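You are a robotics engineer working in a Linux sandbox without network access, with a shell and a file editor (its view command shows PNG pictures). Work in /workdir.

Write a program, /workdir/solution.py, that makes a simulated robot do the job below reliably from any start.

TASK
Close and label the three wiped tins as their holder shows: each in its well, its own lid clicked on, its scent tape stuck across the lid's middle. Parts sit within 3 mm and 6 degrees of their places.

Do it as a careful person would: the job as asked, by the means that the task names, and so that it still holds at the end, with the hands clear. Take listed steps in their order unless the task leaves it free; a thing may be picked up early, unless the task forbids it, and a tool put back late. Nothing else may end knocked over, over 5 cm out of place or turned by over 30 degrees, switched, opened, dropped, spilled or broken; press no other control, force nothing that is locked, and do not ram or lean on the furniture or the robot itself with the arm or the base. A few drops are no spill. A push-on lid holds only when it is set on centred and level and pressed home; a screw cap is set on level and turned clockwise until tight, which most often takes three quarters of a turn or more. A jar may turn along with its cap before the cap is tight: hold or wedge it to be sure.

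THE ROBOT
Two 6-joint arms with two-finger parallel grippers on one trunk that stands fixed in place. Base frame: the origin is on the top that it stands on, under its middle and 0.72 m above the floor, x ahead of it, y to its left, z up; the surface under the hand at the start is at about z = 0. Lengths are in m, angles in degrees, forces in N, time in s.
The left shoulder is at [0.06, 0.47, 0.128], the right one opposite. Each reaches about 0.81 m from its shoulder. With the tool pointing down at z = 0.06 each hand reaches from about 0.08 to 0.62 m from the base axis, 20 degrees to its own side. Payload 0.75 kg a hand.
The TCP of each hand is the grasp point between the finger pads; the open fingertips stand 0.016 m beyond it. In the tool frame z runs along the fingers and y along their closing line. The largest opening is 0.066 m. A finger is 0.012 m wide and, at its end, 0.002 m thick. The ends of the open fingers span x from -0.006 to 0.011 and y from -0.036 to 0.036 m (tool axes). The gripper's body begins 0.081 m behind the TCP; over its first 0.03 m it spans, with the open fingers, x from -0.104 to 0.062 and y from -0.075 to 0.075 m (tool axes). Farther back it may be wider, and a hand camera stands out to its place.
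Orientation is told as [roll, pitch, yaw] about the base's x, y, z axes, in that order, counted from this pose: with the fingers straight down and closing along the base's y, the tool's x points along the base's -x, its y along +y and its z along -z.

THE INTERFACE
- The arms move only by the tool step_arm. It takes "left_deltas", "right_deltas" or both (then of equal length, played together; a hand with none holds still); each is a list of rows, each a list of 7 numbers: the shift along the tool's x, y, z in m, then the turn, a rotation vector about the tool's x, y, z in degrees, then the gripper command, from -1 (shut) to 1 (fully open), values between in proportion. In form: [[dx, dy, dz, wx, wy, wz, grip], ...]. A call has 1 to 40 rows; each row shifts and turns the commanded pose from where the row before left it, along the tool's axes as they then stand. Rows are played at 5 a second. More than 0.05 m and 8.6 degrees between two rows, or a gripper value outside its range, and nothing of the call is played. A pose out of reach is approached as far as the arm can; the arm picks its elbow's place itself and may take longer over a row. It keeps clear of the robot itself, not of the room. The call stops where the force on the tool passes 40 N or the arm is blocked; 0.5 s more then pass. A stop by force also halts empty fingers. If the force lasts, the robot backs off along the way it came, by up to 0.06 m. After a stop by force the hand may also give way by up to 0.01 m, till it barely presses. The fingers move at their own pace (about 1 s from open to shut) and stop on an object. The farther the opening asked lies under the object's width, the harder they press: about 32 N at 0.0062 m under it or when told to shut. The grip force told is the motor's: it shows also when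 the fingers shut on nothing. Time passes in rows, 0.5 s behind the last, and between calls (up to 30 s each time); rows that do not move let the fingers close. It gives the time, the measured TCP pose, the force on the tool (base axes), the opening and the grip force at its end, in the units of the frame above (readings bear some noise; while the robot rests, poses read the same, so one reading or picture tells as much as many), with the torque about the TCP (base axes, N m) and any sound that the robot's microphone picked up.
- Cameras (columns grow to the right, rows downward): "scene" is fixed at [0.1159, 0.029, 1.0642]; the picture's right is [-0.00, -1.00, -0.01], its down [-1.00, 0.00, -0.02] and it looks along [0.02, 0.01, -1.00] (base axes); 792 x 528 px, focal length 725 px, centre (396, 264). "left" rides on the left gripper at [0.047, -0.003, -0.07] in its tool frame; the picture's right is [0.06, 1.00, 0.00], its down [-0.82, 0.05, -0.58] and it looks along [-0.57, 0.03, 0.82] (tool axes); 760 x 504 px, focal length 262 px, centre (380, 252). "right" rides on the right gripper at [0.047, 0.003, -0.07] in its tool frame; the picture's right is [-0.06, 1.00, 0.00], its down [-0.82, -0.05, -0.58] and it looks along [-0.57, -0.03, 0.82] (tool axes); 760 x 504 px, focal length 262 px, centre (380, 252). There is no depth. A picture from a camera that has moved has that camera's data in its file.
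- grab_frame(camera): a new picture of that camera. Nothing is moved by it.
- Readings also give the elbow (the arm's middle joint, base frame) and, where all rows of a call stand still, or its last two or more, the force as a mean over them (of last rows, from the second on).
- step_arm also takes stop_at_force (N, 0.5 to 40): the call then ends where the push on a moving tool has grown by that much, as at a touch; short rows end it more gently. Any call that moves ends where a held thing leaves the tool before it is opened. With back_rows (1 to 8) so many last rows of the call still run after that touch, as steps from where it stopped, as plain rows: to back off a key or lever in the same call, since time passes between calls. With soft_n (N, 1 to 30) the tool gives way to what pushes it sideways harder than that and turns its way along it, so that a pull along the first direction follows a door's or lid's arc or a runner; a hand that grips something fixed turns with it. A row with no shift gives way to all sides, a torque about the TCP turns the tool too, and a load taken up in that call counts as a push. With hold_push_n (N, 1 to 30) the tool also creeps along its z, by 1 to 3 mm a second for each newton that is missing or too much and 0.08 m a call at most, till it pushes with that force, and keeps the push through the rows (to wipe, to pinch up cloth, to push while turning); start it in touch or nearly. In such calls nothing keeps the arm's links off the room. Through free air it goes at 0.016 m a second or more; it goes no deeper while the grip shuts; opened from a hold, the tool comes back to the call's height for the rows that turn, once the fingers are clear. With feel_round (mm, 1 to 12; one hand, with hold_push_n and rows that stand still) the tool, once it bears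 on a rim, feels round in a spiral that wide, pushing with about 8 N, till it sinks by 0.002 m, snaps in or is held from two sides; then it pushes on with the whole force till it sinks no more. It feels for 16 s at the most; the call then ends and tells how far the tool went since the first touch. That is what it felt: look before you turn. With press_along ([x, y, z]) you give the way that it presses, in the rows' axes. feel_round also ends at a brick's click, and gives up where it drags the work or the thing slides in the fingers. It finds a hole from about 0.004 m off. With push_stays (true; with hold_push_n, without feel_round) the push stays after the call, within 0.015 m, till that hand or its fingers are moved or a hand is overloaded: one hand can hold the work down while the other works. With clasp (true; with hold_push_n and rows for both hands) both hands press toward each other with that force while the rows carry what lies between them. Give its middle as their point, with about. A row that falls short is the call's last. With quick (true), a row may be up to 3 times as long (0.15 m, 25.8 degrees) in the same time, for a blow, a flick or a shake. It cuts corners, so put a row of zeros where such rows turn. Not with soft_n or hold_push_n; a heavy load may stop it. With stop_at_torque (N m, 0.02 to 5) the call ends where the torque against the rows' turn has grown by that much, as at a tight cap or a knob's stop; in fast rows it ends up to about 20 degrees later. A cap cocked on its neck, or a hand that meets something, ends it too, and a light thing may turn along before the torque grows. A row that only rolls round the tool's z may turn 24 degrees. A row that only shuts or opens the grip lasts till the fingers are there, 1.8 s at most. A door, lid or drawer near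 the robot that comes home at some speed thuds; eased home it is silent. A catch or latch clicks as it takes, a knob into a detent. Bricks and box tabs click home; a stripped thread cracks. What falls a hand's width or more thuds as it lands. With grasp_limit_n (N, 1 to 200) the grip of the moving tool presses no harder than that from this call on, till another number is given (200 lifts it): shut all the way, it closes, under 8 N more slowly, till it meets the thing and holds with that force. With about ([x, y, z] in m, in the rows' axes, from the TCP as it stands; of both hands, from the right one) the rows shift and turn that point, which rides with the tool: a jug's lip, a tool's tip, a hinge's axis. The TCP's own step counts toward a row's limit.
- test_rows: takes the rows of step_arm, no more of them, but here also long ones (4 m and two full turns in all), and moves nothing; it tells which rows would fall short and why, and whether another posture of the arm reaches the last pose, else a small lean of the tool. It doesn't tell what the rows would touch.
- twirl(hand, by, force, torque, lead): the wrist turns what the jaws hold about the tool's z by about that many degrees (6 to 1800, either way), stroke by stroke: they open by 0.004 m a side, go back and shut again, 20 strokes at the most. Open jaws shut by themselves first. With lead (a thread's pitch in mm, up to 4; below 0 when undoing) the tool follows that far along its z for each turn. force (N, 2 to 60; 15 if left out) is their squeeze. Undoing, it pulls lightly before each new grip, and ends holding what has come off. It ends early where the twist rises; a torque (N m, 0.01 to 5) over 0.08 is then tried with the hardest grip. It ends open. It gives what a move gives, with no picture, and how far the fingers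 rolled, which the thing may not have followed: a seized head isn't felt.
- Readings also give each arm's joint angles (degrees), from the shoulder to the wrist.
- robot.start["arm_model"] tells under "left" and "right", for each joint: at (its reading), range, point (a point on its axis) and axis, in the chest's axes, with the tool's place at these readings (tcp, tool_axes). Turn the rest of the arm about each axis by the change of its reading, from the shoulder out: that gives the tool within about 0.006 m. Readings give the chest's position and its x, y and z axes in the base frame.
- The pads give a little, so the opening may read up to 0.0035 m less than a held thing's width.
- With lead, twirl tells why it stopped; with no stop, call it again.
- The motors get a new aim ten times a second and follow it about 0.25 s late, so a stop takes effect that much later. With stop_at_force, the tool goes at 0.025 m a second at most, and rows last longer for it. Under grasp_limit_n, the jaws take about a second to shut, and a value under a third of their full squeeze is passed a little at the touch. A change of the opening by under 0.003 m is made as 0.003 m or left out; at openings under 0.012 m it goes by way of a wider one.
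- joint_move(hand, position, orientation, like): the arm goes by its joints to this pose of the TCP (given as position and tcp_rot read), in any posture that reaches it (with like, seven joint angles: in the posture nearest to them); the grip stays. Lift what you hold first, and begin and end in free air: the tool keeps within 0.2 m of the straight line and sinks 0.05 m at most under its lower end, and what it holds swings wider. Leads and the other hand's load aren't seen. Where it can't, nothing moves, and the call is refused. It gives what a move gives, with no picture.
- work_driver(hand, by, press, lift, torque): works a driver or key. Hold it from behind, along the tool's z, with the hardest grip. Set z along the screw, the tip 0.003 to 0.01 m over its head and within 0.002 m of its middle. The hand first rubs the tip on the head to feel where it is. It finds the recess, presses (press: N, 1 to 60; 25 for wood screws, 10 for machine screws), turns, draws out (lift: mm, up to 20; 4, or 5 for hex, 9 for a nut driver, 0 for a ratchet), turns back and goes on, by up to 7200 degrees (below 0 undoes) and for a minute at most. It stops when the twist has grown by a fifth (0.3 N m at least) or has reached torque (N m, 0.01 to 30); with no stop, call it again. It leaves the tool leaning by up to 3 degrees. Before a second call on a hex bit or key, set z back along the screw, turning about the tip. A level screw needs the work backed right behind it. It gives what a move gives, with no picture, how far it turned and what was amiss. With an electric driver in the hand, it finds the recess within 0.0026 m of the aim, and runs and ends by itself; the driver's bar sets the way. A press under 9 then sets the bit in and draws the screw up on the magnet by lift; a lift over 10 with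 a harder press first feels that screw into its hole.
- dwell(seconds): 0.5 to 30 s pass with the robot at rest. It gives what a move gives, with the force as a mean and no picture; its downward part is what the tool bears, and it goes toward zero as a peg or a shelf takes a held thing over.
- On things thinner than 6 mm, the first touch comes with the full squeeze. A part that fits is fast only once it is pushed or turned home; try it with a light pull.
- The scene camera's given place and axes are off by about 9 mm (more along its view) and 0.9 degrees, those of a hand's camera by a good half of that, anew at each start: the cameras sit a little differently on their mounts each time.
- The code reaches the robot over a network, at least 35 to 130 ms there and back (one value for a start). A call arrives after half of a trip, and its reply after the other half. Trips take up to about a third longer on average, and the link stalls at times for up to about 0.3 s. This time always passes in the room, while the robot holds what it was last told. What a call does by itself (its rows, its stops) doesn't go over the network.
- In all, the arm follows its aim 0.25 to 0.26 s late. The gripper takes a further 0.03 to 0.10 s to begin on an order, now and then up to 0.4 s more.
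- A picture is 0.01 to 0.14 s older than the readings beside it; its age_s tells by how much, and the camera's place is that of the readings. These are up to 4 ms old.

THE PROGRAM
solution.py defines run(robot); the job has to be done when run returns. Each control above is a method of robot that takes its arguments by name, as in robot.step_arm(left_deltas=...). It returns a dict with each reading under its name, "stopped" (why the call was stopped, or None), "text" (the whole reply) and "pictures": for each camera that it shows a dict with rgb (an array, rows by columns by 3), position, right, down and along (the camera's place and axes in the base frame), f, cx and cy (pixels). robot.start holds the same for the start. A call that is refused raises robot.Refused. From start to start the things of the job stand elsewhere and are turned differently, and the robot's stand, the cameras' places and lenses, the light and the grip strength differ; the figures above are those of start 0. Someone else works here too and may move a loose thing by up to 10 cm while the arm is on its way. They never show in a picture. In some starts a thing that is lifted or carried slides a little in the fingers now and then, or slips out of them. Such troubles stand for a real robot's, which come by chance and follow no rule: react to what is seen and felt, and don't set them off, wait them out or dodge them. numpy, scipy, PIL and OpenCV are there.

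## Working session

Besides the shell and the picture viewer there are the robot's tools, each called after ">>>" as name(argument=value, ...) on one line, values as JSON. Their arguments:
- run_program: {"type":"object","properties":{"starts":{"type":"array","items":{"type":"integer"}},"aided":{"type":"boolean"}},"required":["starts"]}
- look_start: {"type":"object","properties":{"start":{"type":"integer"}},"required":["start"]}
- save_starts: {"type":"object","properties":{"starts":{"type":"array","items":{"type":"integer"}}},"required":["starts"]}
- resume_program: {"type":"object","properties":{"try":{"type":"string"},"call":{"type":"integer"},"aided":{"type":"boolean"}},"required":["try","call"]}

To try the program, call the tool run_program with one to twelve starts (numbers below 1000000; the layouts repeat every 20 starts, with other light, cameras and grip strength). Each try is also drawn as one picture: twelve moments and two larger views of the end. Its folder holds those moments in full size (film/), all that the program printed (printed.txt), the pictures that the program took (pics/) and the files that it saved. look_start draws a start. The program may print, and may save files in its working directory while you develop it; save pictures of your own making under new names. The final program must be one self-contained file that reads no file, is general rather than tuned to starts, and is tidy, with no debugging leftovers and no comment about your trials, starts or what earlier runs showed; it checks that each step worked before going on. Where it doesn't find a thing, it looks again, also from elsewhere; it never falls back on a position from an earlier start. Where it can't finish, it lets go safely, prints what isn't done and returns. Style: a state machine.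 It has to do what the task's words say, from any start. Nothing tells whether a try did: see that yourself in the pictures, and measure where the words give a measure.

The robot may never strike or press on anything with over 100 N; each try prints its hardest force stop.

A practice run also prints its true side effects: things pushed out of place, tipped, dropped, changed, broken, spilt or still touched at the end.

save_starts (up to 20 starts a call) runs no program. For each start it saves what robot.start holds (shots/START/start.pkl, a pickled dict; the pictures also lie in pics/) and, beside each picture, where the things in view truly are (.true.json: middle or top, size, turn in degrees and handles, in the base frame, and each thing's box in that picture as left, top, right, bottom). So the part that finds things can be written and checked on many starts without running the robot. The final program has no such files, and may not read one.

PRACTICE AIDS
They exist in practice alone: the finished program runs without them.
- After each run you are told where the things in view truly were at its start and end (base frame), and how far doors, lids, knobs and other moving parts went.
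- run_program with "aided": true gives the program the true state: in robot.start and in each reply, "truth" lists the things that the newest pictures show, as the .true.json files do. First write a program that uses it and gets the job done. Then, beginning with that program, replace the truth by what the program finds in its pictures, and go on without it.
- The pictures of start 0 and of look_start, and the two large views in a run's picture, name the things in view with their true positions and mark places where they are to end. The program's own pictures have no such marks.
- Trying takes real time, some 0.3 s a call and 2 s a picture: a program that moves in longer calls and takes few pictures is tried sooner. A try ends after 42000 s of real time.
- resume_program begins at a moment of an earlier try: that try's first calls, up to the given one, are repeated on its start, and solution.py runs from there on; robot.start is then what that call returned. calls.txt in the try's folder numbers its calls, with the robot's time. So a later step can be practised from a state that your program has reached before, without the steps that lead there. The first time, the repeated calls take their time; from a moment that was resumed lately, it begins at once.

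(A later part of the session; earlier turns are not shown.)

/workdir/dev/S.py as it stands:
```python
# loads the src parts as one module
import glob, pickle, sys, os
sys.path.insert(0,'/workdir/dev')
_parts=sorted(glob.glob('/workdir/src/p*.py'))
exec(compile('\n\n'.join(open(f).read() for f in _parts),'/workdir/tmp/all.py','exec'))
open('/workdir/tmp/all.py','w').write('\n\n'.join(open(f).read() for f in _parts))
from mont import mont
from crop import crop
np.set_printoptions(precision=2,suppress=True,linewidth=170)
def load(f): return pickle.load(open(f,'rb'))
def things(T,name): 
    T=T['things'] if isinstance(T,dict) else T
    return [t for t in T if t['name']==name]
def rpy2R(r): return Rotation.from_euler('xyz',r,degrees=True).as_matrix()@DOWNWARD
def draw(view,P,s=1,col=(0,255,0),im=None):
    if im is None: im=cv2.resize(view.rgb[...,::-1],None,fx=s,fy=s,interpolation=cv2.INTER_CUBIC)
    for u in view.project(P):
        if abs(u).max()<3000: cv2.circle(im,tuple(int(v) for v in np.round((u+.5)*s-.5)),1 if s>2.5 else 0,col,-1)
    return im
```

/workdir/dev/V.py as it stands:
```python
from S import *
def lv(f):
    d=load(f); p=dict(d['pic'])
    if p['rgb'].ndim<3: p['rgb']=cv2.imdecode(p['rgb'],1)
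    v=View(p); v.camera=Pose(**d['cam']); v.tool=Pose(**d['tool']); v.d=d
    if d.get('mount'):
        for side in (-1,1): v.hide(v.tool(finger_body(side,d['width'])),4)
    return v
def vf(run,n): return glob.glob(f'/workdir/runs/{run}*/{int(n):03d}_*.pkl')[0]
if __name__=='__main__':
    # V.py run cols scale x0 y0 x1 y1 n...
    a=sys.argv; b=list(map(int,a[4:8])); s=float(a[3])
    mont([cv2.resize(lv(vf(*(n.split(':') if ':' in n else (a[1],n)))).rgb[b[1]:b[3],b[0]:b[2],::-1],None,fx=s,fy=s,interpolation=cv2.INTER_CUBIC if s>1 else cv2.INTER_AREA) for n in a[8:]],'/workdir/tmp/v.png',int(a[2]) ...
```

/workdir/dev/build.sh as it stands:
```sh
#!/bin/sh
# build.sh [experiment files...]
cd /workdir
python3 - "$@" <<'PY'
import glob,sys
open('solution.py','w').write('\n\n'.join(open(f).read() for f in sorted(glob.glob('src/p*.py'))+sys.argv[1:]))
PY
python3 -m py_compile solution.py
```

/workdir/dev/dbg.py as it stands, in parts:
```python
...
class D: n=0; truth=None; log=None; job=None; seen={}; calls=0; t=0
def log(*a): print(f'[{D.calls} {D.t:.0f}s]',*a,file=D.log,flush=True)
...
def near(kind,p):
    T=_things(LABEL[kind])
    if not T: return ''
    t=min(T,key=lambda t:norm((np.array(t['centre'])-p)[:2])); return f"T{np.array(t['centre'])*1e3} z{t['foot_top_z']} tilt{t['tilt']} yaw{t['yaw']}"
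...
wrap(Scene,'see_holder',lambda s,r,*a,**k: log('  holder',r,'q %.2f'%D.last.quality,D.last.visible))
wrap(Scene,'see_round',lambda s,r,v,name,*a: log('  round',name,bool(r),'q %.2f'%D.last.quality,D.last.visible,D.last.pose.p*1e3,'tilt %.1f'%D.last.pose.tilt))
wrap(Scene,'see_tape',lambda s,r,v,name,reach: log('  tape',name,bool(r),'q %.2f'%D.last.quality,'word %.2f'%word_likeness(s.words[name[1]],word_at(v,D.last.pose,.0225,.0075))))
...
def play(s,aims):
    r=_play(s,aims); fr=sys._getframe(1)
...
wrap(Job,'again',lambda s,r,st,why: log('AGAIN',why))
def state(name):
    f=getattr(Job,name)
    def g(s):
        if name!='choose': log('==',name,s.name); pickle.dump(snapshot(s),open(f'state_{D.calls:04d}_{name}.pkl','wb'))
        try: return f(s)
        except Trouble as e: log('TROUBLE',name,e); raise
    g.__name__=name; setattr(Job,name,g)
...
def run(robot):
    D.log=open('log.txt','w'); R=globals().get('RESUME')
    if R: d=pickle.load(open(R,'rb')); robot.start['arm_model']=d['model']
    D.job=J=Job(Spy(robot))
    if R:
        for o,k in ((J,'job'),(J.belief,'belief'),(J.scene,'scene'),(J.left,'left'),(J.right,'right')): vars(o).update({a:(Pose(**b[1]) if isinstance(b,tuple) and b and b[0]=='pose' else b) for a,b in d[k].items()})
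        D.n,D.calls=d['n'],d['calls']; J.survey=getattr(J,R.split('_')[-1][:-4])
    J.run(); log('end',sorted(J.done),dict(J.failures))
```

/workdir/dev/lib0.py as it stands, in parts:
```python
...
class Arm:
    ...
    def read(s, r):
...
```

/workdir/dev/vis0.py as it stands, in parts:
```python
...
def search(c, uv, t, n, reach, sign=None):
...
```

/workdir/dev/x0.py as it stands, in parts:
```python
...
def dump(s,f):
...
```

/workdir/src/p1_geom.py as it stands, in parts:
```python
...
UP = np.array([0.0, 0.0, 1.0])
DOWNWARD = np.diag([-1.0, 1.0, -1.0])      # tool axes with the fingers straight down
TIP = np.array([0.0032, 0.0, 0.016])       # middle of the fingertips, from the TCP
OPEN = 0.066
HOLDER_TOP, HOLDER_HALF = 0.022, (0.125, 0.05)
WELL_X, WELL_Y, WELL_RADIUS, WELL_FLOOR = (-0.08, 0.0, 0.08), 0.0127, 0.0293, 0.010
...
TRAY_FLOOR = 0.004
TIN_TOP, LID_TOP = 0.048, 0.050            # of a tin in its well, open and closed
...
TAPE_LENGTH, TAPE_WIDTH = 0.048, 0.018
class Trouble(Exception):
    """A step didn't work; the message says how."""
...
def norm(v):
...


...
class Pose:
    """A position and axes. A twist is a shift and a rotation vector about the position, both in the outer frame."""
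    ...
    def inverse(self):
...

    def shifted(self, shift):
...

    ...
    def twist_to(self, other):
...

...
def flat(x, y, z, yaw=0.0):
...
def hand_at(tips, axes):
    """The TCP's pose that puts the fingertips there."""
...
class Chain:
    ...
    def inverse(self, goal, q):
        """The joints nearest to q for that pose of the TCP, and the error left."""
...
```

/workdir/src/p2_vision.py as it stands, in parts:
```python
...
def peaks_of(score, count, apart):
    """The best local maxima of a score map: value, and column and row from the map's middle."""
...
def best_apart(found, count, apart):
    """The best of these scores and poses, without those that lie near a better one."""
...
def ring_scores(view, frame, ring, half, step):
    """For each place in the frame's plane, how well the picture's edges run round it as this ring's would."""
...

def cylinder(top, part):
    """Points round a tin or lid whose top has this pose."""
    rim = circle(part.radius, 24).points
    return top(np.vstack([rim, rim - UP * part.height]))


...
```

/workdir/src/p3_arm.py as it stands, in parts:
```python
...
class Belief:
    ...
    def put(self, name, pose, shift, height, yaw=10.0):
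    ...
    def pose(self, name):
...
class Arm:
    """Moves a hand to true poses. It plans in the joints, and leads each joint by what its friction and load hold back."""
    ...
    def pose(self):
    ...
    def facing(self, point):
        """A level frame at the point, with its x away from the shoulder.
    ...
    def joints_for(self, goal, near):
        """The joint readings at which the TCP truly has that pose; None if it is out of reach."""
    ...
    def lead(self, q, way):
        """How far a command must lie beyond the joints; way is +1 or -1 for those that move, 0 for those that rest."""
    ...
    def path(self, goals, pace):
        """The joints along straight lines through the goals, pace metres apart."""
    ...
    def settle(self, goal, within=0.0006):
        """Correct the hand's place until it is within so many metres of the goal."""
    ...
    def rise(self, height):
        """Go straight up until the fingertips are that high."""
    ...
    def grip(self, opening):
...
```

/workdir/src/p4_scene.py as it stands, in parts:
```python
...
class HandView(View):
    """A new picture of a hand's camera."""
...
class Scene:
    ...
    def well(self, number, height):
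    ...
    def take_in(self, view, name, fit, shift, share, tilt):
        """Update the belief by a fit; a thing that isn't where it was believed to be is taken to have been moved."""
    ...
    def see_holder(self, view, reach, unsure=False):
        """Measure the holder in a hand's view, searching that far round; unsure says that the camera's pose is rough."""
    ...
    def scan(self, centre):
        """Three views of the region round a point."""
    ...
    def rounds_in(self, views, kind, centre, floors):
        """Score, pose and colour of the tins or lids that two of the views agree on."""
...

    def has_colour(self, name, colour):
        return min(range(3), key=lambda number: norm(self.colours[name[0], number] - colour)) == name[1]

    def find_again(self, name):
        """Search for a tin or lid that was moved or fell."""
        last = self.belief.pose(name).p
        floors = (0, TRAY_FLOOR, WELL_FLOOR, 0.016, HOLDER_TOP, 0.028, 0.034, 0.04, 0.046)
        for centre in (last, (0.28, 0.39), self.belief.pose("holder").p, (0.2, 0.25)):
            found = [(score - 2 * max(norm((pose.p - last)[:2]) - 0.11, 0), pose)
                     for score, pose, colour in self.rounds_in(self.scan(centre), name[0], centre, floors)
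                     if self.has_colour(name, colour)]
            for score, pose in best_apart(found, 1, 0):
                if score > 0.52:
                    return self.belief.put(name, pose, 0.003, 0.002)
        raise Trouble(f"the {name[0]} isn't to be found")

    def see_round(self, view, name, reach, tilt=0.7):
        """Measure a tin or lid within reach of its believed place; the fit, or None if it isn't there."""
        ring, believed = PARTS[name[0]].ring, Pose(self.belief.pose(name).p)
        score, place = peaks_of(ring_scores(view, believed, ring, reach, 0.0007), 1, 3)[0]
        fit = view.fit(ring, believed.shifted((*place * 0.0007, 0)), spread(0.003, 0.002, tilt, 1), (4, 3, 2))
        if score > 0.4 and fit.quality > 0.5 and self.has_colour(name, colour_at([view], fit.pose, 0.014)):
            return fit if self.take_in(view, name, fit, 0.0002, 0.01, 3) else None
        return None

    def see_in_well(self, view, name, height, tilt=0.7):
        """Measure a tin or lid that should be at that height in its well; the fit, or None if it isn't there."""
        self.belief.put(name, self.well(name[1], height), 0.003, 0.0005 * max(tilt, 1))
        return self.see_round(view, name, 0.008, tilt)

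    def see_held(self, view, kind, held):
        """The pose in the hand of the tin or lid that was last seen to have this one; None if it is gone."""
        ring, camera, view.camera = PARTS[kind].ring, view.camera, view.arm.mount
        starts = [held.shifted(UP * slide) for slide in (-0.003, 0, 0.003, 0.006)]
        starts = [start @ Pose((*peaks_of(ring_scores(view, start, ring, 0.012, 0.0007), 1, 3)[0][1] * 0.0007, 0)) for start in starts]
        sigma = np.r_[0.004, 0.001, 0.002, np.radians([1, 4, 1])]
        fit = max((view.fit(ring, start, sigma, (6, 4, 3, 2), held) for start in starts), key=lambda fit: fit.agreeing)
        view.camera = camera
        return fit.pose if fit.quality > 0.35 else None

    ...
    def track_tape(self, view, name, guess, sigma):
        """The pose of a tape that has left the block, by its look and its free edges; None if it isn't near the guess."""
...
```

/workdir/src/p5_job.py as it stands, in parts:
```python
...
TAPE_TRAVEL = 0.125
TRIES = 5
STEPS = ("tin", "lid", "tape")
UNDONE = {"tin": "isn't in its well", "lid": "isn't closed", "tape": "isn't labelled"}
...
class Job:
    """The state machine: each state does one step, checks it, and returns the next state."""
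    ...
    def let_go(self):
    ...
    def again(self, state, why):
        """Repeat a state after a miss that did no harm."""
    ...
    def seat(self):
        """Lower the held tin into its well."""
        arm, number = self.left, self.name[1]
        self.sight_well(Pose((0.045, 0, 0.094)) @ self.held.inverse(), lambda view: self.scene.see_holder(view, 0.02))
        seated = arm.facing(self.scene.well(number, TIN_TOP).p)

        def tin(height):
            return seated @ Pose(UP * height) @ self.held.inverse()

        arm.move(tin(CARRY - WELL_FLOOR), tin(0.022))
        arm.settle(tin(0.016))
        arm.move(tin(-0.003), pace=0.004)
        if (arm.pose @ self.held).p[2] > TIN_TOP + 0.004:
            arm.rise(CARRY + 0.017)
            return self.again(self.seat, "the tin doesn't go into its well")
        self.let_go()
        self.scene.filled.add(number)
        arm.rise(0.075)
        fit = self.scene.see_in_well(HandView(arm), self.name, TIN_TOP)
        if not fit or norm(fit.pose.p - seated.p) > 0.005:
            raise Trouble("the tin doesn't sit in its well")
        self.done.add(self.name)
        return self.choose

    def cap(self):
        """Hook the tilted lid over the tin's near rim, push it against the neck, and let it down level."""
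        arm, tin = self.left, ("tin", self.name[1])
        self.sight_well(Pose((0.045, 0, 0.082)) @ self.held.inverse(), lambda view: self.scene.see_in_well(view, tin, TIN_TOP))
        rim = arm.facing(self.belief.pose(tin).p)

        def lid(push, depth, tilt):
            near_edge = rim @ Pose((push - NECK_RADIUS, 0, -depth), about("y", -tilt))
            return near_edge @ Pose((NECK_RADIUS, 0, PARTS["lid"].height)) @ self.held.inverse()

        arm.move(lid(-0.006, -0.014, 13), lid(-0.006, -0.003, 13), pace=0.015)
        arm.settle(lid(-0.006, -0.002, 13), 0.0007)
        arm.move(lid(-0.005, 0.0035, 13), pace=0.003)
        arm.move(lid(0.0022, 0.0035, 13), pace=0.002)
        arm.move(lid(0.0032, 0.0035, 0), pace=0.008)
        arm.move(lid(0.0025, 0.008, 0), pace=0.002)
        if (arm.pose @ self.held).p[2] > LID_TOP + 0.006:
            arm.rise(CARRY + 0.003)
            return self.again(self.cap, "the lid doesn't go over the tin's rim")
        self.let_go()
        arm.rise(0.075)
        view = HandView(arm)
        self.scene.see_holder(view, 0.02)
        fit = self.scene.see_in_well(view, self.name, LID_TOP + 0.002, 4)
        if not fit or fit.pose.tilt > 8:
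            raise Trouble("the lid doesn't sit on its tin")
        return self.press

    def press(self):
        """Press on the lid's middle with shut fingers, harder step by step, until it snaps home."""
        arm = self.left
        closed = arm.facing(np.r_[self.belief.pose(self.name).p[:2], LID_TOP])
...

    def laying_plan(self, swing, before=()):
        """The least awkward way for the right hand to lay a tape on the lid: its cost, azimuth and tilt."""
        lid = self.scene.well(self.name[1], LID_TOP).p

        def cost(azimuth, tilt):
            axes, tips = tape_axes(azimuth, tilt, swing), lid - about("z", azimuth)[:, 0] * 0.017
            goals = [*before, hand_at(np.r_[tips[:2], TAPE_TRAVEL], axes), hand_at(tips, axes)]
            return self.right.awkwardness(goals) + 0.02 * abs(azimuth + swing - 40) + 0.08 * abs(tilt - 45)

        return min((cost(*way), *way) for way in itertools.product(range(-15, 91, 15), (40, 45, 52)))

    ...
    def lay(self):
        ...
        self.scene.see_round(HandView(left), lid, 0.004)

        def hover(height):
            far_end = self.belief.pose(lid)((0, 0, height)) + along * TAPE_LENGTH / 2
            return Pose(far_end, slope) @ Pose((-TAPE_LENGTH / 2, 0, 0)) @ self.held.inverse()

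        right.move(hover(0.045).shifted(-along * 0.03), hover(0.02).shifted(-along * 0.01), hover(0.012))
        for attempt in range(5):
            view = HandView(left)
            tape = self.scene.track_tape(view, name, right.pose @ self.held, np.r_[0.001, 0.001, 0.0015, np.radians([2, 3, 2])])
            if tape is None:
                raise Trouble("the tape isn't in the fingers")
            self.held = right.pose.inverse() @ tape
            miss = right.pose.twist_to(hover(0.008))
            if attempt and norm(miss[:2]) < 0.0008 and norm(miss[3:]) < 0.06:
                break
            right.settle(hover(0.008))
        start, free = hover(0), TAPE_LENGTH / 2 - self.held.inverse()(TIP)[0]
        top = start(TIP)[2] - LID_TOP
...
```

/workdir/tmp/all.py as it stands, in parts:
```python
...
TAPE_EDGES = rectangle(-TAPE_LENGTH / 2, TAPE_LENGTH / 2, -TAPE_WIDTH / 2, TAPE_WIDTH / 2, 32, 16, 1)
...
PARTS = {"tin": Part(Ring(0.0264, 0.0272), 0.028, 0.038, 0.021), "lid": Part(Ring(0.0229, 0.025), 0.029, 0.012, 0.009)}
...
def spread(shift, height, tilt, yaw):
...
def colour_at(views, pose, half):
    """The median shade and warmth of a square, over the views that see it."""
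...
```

View /workdir/runs/023_start0/film.png

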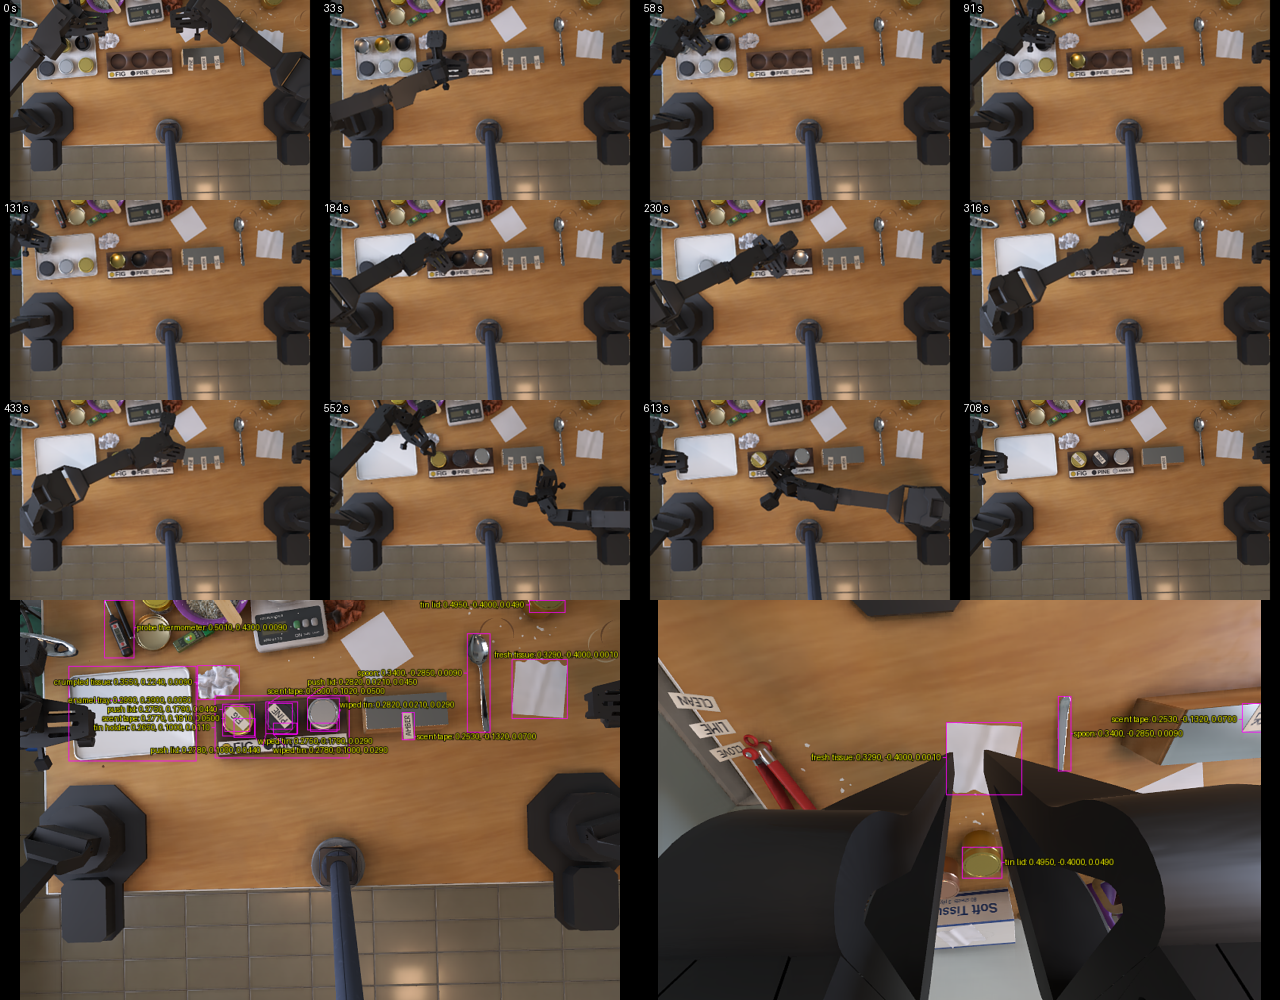

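```bash
cd /workdir && ls runs/023_start0/*_lay*.pkl runs/023_start0/*_rub*.pkl | xargs -n1 basename | tr '\n' ' '; grep -E "track|round" runs/023_start0/log.txt | tail -9 | cut -c1-260; cat > dev/t1.py <<'EOF'
from V import *
for f in sorted(glob.glob(f'/workdir/runs/{sys.argv[1]}*/*_rub*.pkl')):
    v=lv(f); n=v.d['name'][1]; L=flat(*v.d['belief']['lid',n]); L=Pose(L.p)
    fit=v.fit(PARTS['lid'].ring,L,spread(.003,.0005,.5,1),(5,4,3,2)); print(f[-30:],L.p*1e3,fit.pose.p*1e3,fit.quality,colour_at([v],fit.pose,.014))
EOF
python3 dev/t1.py 023; python3 dev/V.py 023 3 1.4 200 20 560 330 $(ls runs/023_start0/*_lay*.pkl runs/023_start0/*_rub*.pkl | xargs -n1 basename | sort | cut -c1-3 | sed -n '2p;7p;8p')
```

```text
072_lay_sight_well.pkl 073_lay.pkl 074_lay.pkl 075_lay.pkl 076_lay.pkl 077_lay.pkl 078_lay.pkl 079_rub.pkl 083_lay_sight_well.pkl 084_lay.pkl 085_lay.pkl 086_lay.pkl 087_lay.pkl 088_lay.pkl 089_rub.pkl state_0453_lay.pkl state_0479_rub.pkl state_0519_lay.pkl state_0545_rub.pkl [478 573s]   track [ 0.2  0.2  0.1  0.2  0.4 -0.1] q 0.96 (array([290.3, 190.5,  76.7]), 50, 45) T[282. 186.  74.] z[0.056, 0.093] tilt51 yaw45.0 lid [283.8 184.   50.2] T[276. 180.  44.] z[0.038, 0.05] tilt0 yaw-92.0
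[499 608s]   track [ 0.8 -0.3  0.1 -0.1 -0.  -1. ] q 0.93 (array([284.6, 184.3,  50.3]), 0, 44) T[277. 181.  50.] z[0.05, 0.05] tilt0 yaw45.0 lid [283.8 184.   50.2] T[275. 180.  44.] z[0.038, 0.05] tilt0 yaw-92.0
[521 636s]   round ('lid', 1) True q 0.88 90 [286.  104.7  51.9] tilt 0.1
[523 639s]   round ('lid', 1) True q 0.77 90 [285.8 104.8  50.7] tilt 0.2
[525 642s]   track [-1.3  2.4  1.  -1.8 -0.6  1.9] q 0.82 (array([290.7, 109.9,  79.8]), 50, 48) T[283. 106.  80.] z[0.062, 0.099] tilt51 yaw48.0 lid [285.9 104.7  50.1] T[279. 100.  44.] z[0.038, 0.05] tilt0 yaw-114.0
[532 648s]   track [-0.1  0.2  0.6 -0.7 -0.1 -1.1] q 0.90 (array([294.1, 111.3,  78.5]), 50, 43) T[287. 107.  78.] z[0.06, 0.097] tilt51 yaw43.0 lid [285.9 104.7  50.1] T[279. 100.  44.] z[0.038, 0.05] tilt0 yaw-114.0
[539 655s]   track [ 0.   0.8  0.3  0.1  0.7 -2.9] q 0.93 (array([292. , 111.2,  76.7]), 51, 40) T[285. 107.  76.] z[0.058, 0.095] tilt51 yaw42.0 lid [285.9 104.7  50.1] T[279. 100.  44.] z[0.038, 0.05] tilt0 yaw-114.0
[544 659s]   track [ 0.1  0.   0.3  0.2 -0.1 -1. ] q 0.93 (array([292. , 111.1,  77.1]), 50, 44) T[285. 107.  76.] z[0.058, 0.095] tilt51 yaw44.0 lid [285.9 104.7  50.1] T[279. 100.  44.] z[0.038, 0.05] tilt0 yaw-114.0
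[566 696s]   track [ 1.7  0.3  0.1 -0.1  0.  -5. ] q 0.94 (array([286.9, 106.1,  50.3]), 0, 40) T[280. 102.  50.] z[0.05, 0.05] tilt0 yaw41.0 lid [285.9 104.7  50.1] T[278. 100.  44.] z[0.038, 0.05] tilt0 yaw-115.0
ir/runs/023_start0/079_rub.pkl [283.79 183.96  50.16] [283.07 183.25  50.11] 0.6119798587523311 [5.25 0.13]
ir/runs/023_start0/089_rub.pkl [285.93 104.72  50.14] [284.94 104.4   50.3 ] 0.6401633585566914 [4.98 0.11]Traceback (most recent call last):
  File "/workdir/dev/t1.py", line 3, in <module>
    v=lv(f); n=v.d['name'][1]; L=flat(*v.d['belief']['lid',n]); L=Pose(L.p)
  File "/workdir/dev/V.py", line 3, in lv
    d=load(f); p=dict(d['pic'])
                      ~^^^^^^^
KeyError: 'pic'
```

View /workdir/tmp/v.png

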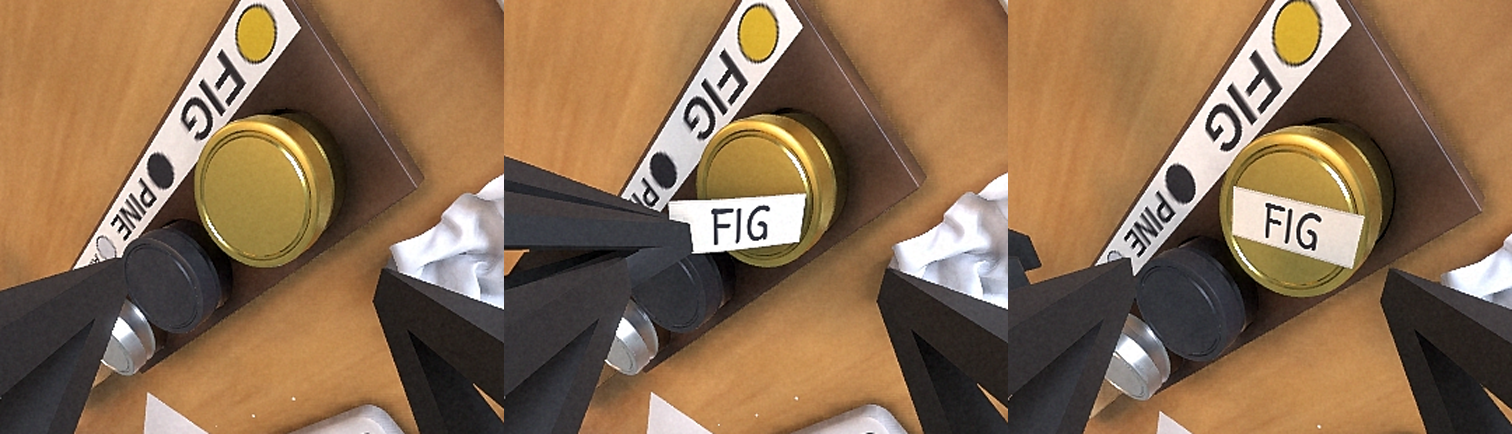

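```bash
cd /workdir && cat > dev/e14.py <<'EOF'
RESUME='/workdir/runs/023_start0/state_0453_lay.pkl'
_move=Arm.move
def farend(tag):
    J=D.job; view=HandView(J.left); lid=Pose(J.belief.pose(('lid',J.name[1])).p)
    L=view.fit(PARTS['lid'].ring,lid,spread(.003,.0003,.3,1),(5,4,3,2)); P=flat(*L.pose.p[:2],lid.p[2],J.azimuth)
    E=TAPE_EDGES[TAPE_EDGES.points[:,0]>.017]; f=view.fit(E,P,spread(.004,.0001,.1,3),(10,6,4,3,2)); e=P.inverse()(f.pose((.024,0,0)))-(.024,0,0)
    log('FAR',tag,'end',e[:2]*1e3,'q %.2f'%f.quality,'lid moved',flat(*lid.p,J.azimuth).inverse()(L.pose.p)[:2]*1e3,'q %.2f'%L.quality,'tip',flat(*lid.p,J.azimuth).inverse()(J.right.pose(TIP))*1e3,'cmd',tag and flat(*lid.p,J.azimuth).inverse()(D.goal(TIP))*1e3,near('tape',lid.p)[:38])
def move(s,*goals,**k):
    if sys._getframe(1).f_code.co_name=='lay' and len(goals)>5:
        for i in range(0,len(goals),2):
            D.goal=goals[i]; r=_move(s,*goals[max(i-1,0):i+1],**k); farend(i+1)
        return r
    return _move(s,*goals,**k)
Arm.move=move
_choose=Job.choose
def choose(s):
    D.goal=s.right.pose; farend(99); s.failures['lid',2]=9
    return _choose(s)
Job.choose=choose
EOF
dev/build.sh dev/dbg.py dev/e14.py
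```

```text
(no output)
```

>>> resume_program(try="023_start0", call=453, aided=true)

```text
start 0: the program ran to its end; ended at 707 s after 128 calls; force stops 0; side effects: none; picture: runs/024_start0/film.png
truly, at the start (base frame, m): tin holder middle [0.263, 0.105, 0.011], turned -88.0 degrees; wiped tin middle [0.339, 0.393, 0.023], turned -86.0 degrees; scent tape middle [0.253, -0.18, 0.07], turned 5.0 degrees; wiped tin middle [0.344, 0.317, 0.023], turned -86.0 degrees; scent tape middle [0.249, -0.084, 0.07], turned -2.0 degrees; wiped tin middle [0.334, 0.469, 0.023], turned -86.0 degrees; scent tape middle [0.251, -0.132, 0.07], turned 3.0 degrees; push lid middle [0.264, 0.312, 0.01], turned -86.0 degrees; push lid middle [0.254, 0.464, 0.01], turned -86.0 degrees; push lid middle [0.259, 0.388, 0.01], turned -86.0 degrees; tape block middle [0.278, -0.131, 0.035], turned -88.0 degrees; paper tissue middle [0.415, -0.087, 0.0], its own corners [[0.343, -0.074, 0.0], [0.397, -0.158, 0.0], [0.487, -0.101, 0.0], [0.433, -0.017, 0.0]], 100% lying open; crumpled tissue middle [0.355, 0.224, 0.009], its own corners [[0.328, 0.26, 0.006], [0.334, 0.197, 0.0], [0.382, 0.194, 0.0], [0.376, 0.249, 0.001]], 61% lying open; scale light button middle [0.462, 0.033, 0.024], slid to -0.0 (shut 0.0, open 0.001); lighter middle [0.444, 0.268, 0.006], turned -60.0 degrees; scale tare button middle [0.46, 0.05, 0.024], slid to -0.0 (shut 0.0, open 0.001)
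truly, at the end (base frame, m): tin holder middle [0.265, 0.101, 0.011], turned -87.0 degrees; wiped tin middle [0.275, 0.18, 0.029], turned -89.0 degrees; scent tape middle [0.278, 0.181, 0.05], turned 46.0 degrees; wiped tin middle [0.277, 0.1, 0.029], turned -131.0 degrees; scent tape middle [0.28, 0.102, 0.05], turned 45.0 degrees; wiped tin middle [0.282, 0.021, 0.029], turned -133.0 degrees; scent tape middle [0.251, -0.131, 0.07], turned 3.0 degrees; push lid middle [0.275, 0.18, 0.044], turned -91.0 degrees; push lid middle [0.277, 0.1, 0.044], turned -113.0 degrees; push lid middle [0.282, 0.021, 0.045], turned 97.0 degrees; enamel tray middle [0.299, 0.39, 0.005], turned -86.0 degrees; fresh tissue middle [0.329, -0.4, 0.001], its own corners [[0.28, -0.345, 0.001], [0.27, -0.444, 0.0], [0.373, -0.455, 0.0], [0.382, -0.356, 0.0]], 100% lying open; spoon middle [0.34, -0.285, 0.009], turned 6.0 degrees; tin lid middle [0.495, -0.4, 0.049], turned -50.0 degrees; probe thermometer middle [0.501, 0.43, 0.009], turned 22.0 degrees; crumpled tissue middle [0.355, 0.224, 0.009], its own corners [[0.328, 0.26, 0.006], [0.334, 0.197, 0.0], [0.382, 0.194, 0.0], [0.376, 0.249, 0.001]], 61% lying open
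truly, parts that move: scale light button slides from 0 (shut) to 1 (open) mm: -0 at the start, -0 to -0 on the way, -0 at the end; scale tare button slides from 0 (shut) to 1 (open) mm: -0 at the start, -0 to -0 on the way, -0 at the end; lighter button slides from 0 (shut) to 4 (open) mm: -0 at the start, -0 to -0 on the way, -0 at the end; scale power button slides from 0 (shut) to 1 (open) mm: -0 at the start, -0 to -0 on the way, -0 at the end
Not done: the tin for well 3 isn't closed.
Not done: the tin for well 3 isn't labelled.
```

```bash
cd /workdir && grep -E 'FAR|!!|TROUB' runs/024_start0/log.txt | cut -c1-230
```

```text
[479 573s] FAR 1 end [ 2.7 -0.2] q 0.75 lid moved [-0.4 -0.2] q 0.47 tip [-4.4 -8.8 30.1] cmd [-4.4 -9.9 30.2] T[282. 187.  67.] z[0.05, 0.085] tilt4
[481 575s] FAR 3 end [ 4.5 -1. ] q 0.84 lid moved [-0.4 -0.2] q 0.51 tip [-7.  -9.6 24.2] cmd [-7.5 -9.9 24.9] T[283. 186.  64.] z[0.05, 0.078] tilt3
[483 576s] FAR 5 end [ 3.1 -1.7] q 0.91 lid moved [-0.5 -0.3] q 0.53 tip [-11.5 -10.4  16.8] cmd [-11.6  -9.9  18.2] T[281. 183.  61.] z[0.05, 0.071] tilt2
[485 578s] FAR 7 end [ 2.4 -2. ] q 0.94 lid moved [-1.3 -0.4] q 0.53 tip [-14.5 -10.5  10.9] cmd [-14.3  -9.9  11.5] T[280. 182.  58.] z[0.051, 0.065] tilt
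[487 580s] FAR 9 end [ 2.5 -1.8] q 0.90 lid moved [-1.7  0.4] q 0.48 tip [-14.6  -9.4   7.7] cmd [-15.6  -9.9   4.8] T[279. 182.  56.] z[0.05, 0.062] tilt5
[509 611s] FAR 99 end [ 2.9 -1.3] q 0.89 lid moved [-1.2  0.5] q 0.57 tip [-55.2 -11.7  60. ] cmd [-55.2 -11.7  60. ] T[278. 181.  50.] z[0.05, 0.05] tilt0 
[542 651s] FAR 1 end [ 1.8 -0.6] q 0.75 lid moved [-0.1 -0.1] q 0.49 tip [-3.7 -2.6 30.4] cmd [-4.5 -2.6 30.9] T[285. 108.  68.] z[0.05, 0.086] tilt4
[544 652s] FAR 3 end [ 2.9 -1.5] q 0.76 lid moved [-0.2 -0.1] q 0.49 tip [-5.9 -3.2 26.9] cmd [-7.6 -2.6 25.5] T[285. 107.  66.] z[0.05, 0.082] tilt4
[546 654s] FAR 5 end [ 2.7 -0.9] q 0.86 lid moved [-0.1 -0. ] q 0.56 tip [-10.7  -2.7  19. ] cmd [-11.9  -2.6  18.6] T[284. 105.  62.] z[0.05, 0.075] tilt2
[548 656s] FAR 7 end [ 2.5 -1.3] q 0.96 lid moved [0.  0.1] q 0.57 tip [-13.   -3.1  12. ] cmd [-14.6  -2.6  11.8] T[283. 104.  59.] z[0.05, 0.068] tilt1
[550 658s] FAR 9 end [ 1.6 -1.9] q 0.86 lid moved [-1.2  1.1] q 0.57 tip [-14.7  -1.8   6.7] cmd [-16.   -2.6   5. ] T[281. 104.  56.] z[0.05, 0.062] tilt6
[576 694s] FAR 99 end [ 2.8 -0.6] q 0.94 lid moved [-1.7  0.7] q 0.62 tip [-53.6  -2.8  59.2] cmd [-53.6  -2.8  59.2] T[280. 102.  50.] z[0.05, 0.05] tilt0 
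```

```bash
cd /workdir && sed -n '418,427p' runs/023_start0/calls.txt | cut -c1-330; cat > dev/e15.py <<'EOF'
RESUME='/workdir/runs/023_start0/state_0416_cap.pkl'
_move=Arm.move
def move(s,*goals,**k):
    r=_move(s,*goals,**k); log('MOVE',sys._getframe(1).f_code.co_name,'miss',s.pose.twist_to(goals[-1])*U,'dq',np.degrees(s.joints_for(goals[-1],s.q)-s.q)*10,'aim-q-sag',np.degrees(s.aim-s.q-s.lead(s.q,0))*10,s.reply['left_contact_force']); return r
Arm.move=move
def stop(s): return None
Job.recover=Job.press=stop
EOF
dev/build.sh dev/dbg.py dev/e15.py
```

```text
418 498.6 s grab_frame
419 500.7 s step_arm
420 501.7 s step_arm
421 502.7 s step_arm
422 503.6 s step_arm
423 504.6 s step_arm
424 505.6 s step_arm
425 506.6 s step_arm
426 507.8 s step_arm
427 508.6 s joint_move
```

>>> resume_program(try="023_start0", call=416, aided=true)

```text
start 0: the program ran to its end; ended at 513 s after 13 calls; force stops 0; side effects: none; picture: runs/025_start0/film.png
truly, at the start (base frame, m): tin holder middle [0.263, 0.105, 0.011], turned -88.0 degrees; wiped tin middle [0.339, 0.393, 0.023], turned -86.0 degrees; scent tape middle [0.253, -0.18, 0.07], turned 5.0 degrees; wiped tin middle [0.344, 0.317, 0.023], turned -86.0 degrees; scent tape middle [0.249, -0.084, 0.07], turned -2.0 degrees; wiped tin middle [0.334, 0.469, 0.023], turned -86.0 degrees; scent tape middle [0.251, -0.132, 0.07], turned 3.0 degrees; push lid middle [0.264, 0.312, 0.01], turned -86.0 degrees; push lid middle [0.254, 0.464, 0.01], turned -86.0 degrees; push lid middle [0.259, 0.388, 0.01], turned -86.0 degrees; tape block middle [0.278, -0.131, 0.035], turned -88.0 degrees; paper tissue middle [0.415, -0.087, 0.0], its own corners [[0.343, -0.074, 0.0], [0.397, -0.158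, 0.0], [0.487, -0.101, 0.0], [0.433, -0.017, 0.0]], 100% lying open; crumpled tissue middle [0.355, 0.224, 0.009], its own corners [[0.328, 0.26, 0.006], [0.334, 0.197, 0.0], [0.382, 0.194, 0.0], [0.376, 0.249, 0.001]], 61% lying open; scale light button middle [0.462, 0.033, 0.024], slid to -0.0 (shut 0.0, open 0.001); lighter middle [0.444, 0.268, 0.006], turned -60.0 degrees; scale tare button middle [0.46, 0.05, 0.024], slid to -0.0 (shut 0.0, open 0.001)
truly, at the end (base frame, m): tin holder middle [0.265, 0.101, 0.011], turned -87.0 degrees; scent tape middle [0.253, -0.18, 0.07], turned 5.0 degrees; wiped tin middle [0.279, 0.101, 0.029], turned -132.0 degrees; scent tape middle [0.249, -0.084, 0.07], turned -2.0 degrees; wiped tin middle [0.283, 0.021, 0.029], turned -130.0 degrees; scent tape middle [0.251, -0.132, 0.07], turned 3.0 degrees; push lid middle [0.279, 0.101, 0.044], turned -114.0 degrees; push lid middle [0.283, 0.021, 0.045], turned 53.0 degrees; tape block middle [0.278, -0.131, 0.035], turned -88.0 degrees; scale light button middle [0.462, 0.033, 0.024], slid to -0.0 (shut 0.0, open 0.001); scale tare button middle [0.46, 0.05, 0.024], slid to -0.0 (shut 0.0, open 0.001); paper tissue middle [0.415, -0.087, 0.0], its own corners [[0.343, -0.074, 0.0], [0.397, -0.158, 0.0], [0.487, -0.101, 0.0], [0.433, -0.017, 0.0]], 100% lying open; scale power button middle [0.457, 0.067, 0.024], slid to -0.0 (shut 0.0, open 0.001); fresh tissue middle [0.329, -0.4, 0.001], its own corners [[0.28, -0.345, 0.001], [0.27, -0.444, 0.0], [0.373, -0.455, 0.0], [0.382, -0.356, 0.0]], 100% lying open; crumpled tissue middle [0.355, 0.224, 0.009], its own corners [[0.328, 0.26, 0.006], [0.334, 0.197, 0.0], [0.382, 0.194, 0.0], [0.376, 0.249, 0.001]], 61% lying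 open; rag middle [0.5, -0.025, 0.009], its own corners [[0.454, 0.008, 0.005], [0.473, -0.056, 0.001], [0.539, -0.059, 0.005], [0.538, 0.007, 0.006]], 56% lying open
truly, parts that move: scale light button slides from 0 (shut) to 1 (open) mm: -0 at the start, -0 to -0 on the way, -0 at the end; scale tare button slides from 0 (shut) to 1 (open) mm: -0 at the start, -0 to -0 on the way, -0 at the end; lighter button slides from 0 (shut) to 4 (open) mm: -0 at the start, -0 to -0 on the way, -0 at the end; scale power button slides from 0 (shut) to 1 (open) mm: -0 at the start, -0 to -0 on the way, -0 at the end
```

```bash
cd /workdir && grep -E 'MOVE|!!|TROUB' runs/025_start0/log.txt | cut -c1-230
```

```text
[417 498s] MOVE sight_well miss [ 0.3 -0.8  0.  -0.2  0.  -0. ] dq [-0.2  1.4 -2.5  0.9 -0.3 -0.4] aim-q-sag [ 1.5 14.2 -6.1 -0.6  1.7 -2.3] [-5.7, 11.4, -1.4]
[419 501s] MOVE cap miss [ 0.1 -1.   1.9 -0.3 -0.2  0.3] dq [ 0.8 -1.6 -0.9 -1.2 -1.   3.8] aim-q-sag [-0.9  9.4  2.7  0.3 -3.   1.9] [-0.8, 1.2, 1.5]
[420 502s] MOVE settle miss [-0.4 -0.5 -0.  -0.1 -0.   0. ] dq [ 0.6 -0.3  0.7  0.2 -1.7  1. ] aim-q-sag [  2.3 -11.3   0.7  -1.3  -3.7   2.9] [1.2, 1.4, -7.2]
[421 503s] MOVE cap miss [ 0.5 -0.2 -0.6 -0.1  0.1  0.1] dq [-0.8  1.  -0.5  1.4 -0.7 -0.6] aim-q-sag [ 0.9 12.   3.1  1.4 -2.7  1.3] [2.0, -1.4, 4.1]
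[422 504s] MOVE cap miss [ 0.1 -0.6 -1.5 -0.2  0.1  0.1] dq [-0.3  1.4  1.   1.4 -3.6  0.4] aim-q-sag [-2.  12.5 -2.6  2.9 -1.6  0.4] [-7.3, 10.7, -0.4]
[423 507s] MOVE cap miss [ 0.2 -0.1 -0.3 -0.1  0.1  0.2] dq [-0.9  0.1  0.3  1.8 -0.9  0.6] aim-q-sag [-0.9 12.1 -3.3  0.3  1.1  2.5] [-8.2, 13.8, -1.5]
[424 508s] MOVE cap miss [ 0.4  0.  -1.6 -0.  -0.1  0.1] dq [-0.3  0.9  1.7 -0.3 -3.1  0.8] aim-q-sag [-2.  12.9  5.3  1.2 -5.1  0.8] [1.2, -4.7, 5.9]
[425 509s] MOVE let_go miss [-0.  -0.5  0.5 -0.1 -0.  -0. ] dq [ 0.3 -0.1 -0.9  0.1 -0.   0.2] aim-q-sag [ 0.3 -0.1 -0.9  0.1 -0.   0.2] [-0.8, 3.0, -2.1]
[427 512s] MOVE rise miss [-0.2  0.2 -2.5 -0.1 -0.  -0.1] dq [ 0.  -0.1  5.   0.2 -5.8 -1.4] aim-q-sag [  0.  -12.1   1.4   0.2  -3.8  -1.4] [0.7, -3.0, -4.3]
[428 513s] MOVE rise miss [-0.2  0.3 -2.5  0.1  0.1 -0. ] dq [-0.   1.   3.2  0.1 -3.1 -0.3] aim-q-sag [ -0.  -11.   -0.4   0.1  -1.1  -0.3] [0.2, 0.1, -6.4]
```

```bash
cd /workdir && cat > dev/ed.py <<'EOF'
class F:
    def __init__(s,p): s.p='/workdir/'+p; s.s=open(s.p).read()
    def rep(s,a,b):
        assert s.s.count(a)==1,(s.s.count(a),a)
        s.s=s.s.replace(a,b); open(s.p,'w').write(s.s)
    def between(s,a,b,new):
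        i=s.s.index(a); j=s.s.index(b,i+1) if b else len(s.s); s.s=s.s[:i]+new+s.s[j:]; open(s.p,'w').write(s.s)
EOF
cd dev && python3 - <<'EOF'
from ed import F
f=F('src/p2_vision.py')
f.rep('''def cylinder(top, part):''','''def fit_ring(view, ring, guess):
    """Fit a ring that is level, or else one that is tilted if that agrees clearly better."""
    level = view.fit(ring, guess, spread(0.003, 0.002, 0.7, 1), (4, 3, 2))
    tilted = view.fit(ring, level.pose, spread(0.003, 0.002, 10, 1), (4, 4, 3, 2), guess)
    return tilted if tilted.quality > level.quality + 0.1 else level


def cylinder(top, part):''')
f=F('src/p4_scene.py')
f.between('    def has_colour(','    def see_held(','''    def find_again(self, name):
        """Search for a tin or lid that was moved or fell."""
        kind, last = name[0], self.belief.pose(name).p
        others = [self.belief.pose((kind, number)).p for number in range(3) if number != name[1]]
        floors = (0, TRAY_FLOOR, WELL_FLOOR, 0.016, HOLDER_TOP, 0.028, 0.034, 0.04, 0.046)
        for centre in (last, (0.28, 0.39), self.belief.pose("holder").p, (0.2, 0.25)):
            found = [(score - 4 * max(norm((pose.p - last)[:2]) - 0.12, 0) - 0.1 * norm(colour - self.colours[name]), pose)
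                     for score, pose, colour in self.rounds_in(self.scan(centre), kind, centre, floors)
                     if all(norm((pose.p - other)[:2]) > 0.02 for other in others)]
            for score, pose in best_apart(found, 1, 0):
                if score > 0.45:
                    return self.belief.put(name, pose, 0.003, 0.002)
        raise Trouble(f"the {kind} isn't to be found")

    def see_round(self, view, name, reach):
        """Measure a tin or lid within reach of its believed place; the fit, or None if it isn't there."""
        ring, believed = PARTS[name[0]].ring, Pose(self.belief.pose(name).p)
        score, place = peaks_of(ring_scores(view, believed, ring, reach, 0.0007), 1, 3)[0]
        fit = fit_ring(view, ring, believed.shifted((*place * 0.0007, 0)))
        return fit if score > 0.35 and fit.quality > 0.55 and self.take_in(view, name, fit, 0.0002, 0.01, 30) else None

    def see_in_well(self, view, name, height, unsure=0.0005):
        """Measure a tin or lid that should be at that height in its well; the fit, or None if it isn't there."""
        self.belief.put(name, self.well(name[1], height), 0.003, unsure)
        return self.see_round(view, name, 0.008)

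''')
f=F('src/p5_job.py')
f.between('''        self.let_go()
        arm.rise(0.075)
        view = HandView(arm)
        self.scene.see_holder''','    def laying_plan(','''        self.let_go()
        arm.rise(0.075)
        return self.press

    def press(self):
        """Press on the lid with shut fingers, harder step by step: on its high side until it is level, then home."""
        arm, view = self.left, HandView(self.left)
        self.scene.see_holder(view, 0.02)
        fit = self.scene.see_in_well(view, self.name, LID_TOP + 0.002, 0.002)
        if not fit or fit.pose.tilt > 8:
            raise Trouble("the lid doesn't sit on its tin")
        cocked, low_side = fit.pose.tilt > 3, fit.pose.R[:2, 2]
        spot = self.belief.pose(self.name).p[:2] - (0.018 * low_side / norm(low_side) if cocked else 0)

        def finger(height):
            return arm.facing(np.r_[spot, LID_TOP]) @ hand_at(UP * height, DOWNWARD)

        arm.grip(0)
        arm.move(finger(0.014), pace=0.01)
        arm.settle(finger(0.01), 0.001)
        arm.snapped = False
        for depth in np.arange(0, 0.01 if cocked else 0.03, 0.003):
            q = arm.path([finger(-depth)], 0.05)[-1]
            if not arm.play([q + arm.lead(q, np.sign(q - arm.q) * [0, 1, 0, 0, 0, 0])] * 2) or arm.snapped:
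                break
            if arm.reply["left_contact_force"][2] > 35:
                break
        if arm.anchored:
            arm.move(finger(0.002), pace=0.01)
        arm.rise(0.075)
        arm.grip(OPEN)
        if not arm.snapped:
            if cocked:
                return self.again(self.press, "the lid stays cocked")
            raise Trouble("the lid didn't snap")
        if not self.scene.see_in_well(HandView(arm), self.name, LID_TOP):
            raise Trouble("the lid isn't on its tin")
        self.done.add(self.name)
        return self.choose

''')
f.rep("along * TAPE_LENGTH / 2\n","along * (TAPE_LENGTH / 2 - TAPE_SLIDE)\n")
f.rep("TRIES = 5\n","TAPE_SLIDE = 0.0025     # how far a tape's far end slides on the lid before it sticks\nTRIES = 5\n")
f.rep('''        view = HandView(left)
        tape = self.scene.track_tape(view, name, flat(*middle''','''        view = HandView(left)
        middle = fit_ring(view, PARTS["lid"].ring, Pose(middle)).pose.p
        tape = self.scene.track_tape(view, name, flat(*middle''')
f=F('dev/dbg.py')
f.rep("def state(name):",'''D.moves=[]
_move0=Arm.move
def move0(s,*goals,**k):
    q0=s.q; r=_move0(s,*goals,**k); fr=sys._getframe(1)
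    D.moves.append((D.calls,s.side,fr.f_code.co_name,fr.f_lineno,q0,s.joints_for(goals[-1],s.q),s.q,s.aim,s.pose.twist_to(goals[-1]))); return r
Arm.move=move0
def state(name):''')
f.rep("J.run(); log(","J.run(); pickle.dump(D.moves,open('moves.pkl','wb')); log(")
f.rep("lambda s,r,v,name,*a: log('  round',name,bool(r),'q %.2f'%D.last.quality,D.last.visible,D.last.pose.p*1e3,'tilt %.1f'%D.last.pose.tilt)","lambda s,r,v,name,*a: log('  round',name,bool(r),'q %.2f %.2f'%(D.fits[-2].quality,D.last.quality),D.last.visible,(r or D.last).pose.p*1e3,'tilt %.1f'%D.last.pose.tilt,near(name[0],D.last.pose.p))")
EOF
cd .. && cat > dev/R.py <<'EOF'
# summary of runs: python3 dev/R.py 026 [more]
import glob,sys,re,pickle,numpy as np
for run in sys.argv[1:]:
  for d in sorted(glob.glob(f'/workdir/runs/{run}_*'),key=lambda d:int(d.split('start')[1])):
    L=open(d+'/log.txt').read().split('\n'); print('##',d.split('/')[-1],L[-2][:14],'done',L[-2].count("('")-L[-2].split('] {')[-1].count("('"),L[-2].split('] {')[-1][:-1])
    st=''
    for i,l in enumerate(L):
        if '== ' in l: st=l.split('== ')[1]
        if re.search('TROUBLE|AGAIN',l) or ('!!' in l and 'snap' not in l): print('   ',st,'|',l[:200])
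        if 'track' in l and st.startswith('rub'): print('    tape',l.split('track')[1][:42],re.findall(r'T\[[^\]]*\]',l))
EOF
dev/build.sh dev/dbg.py
```

```text
(no output)
```

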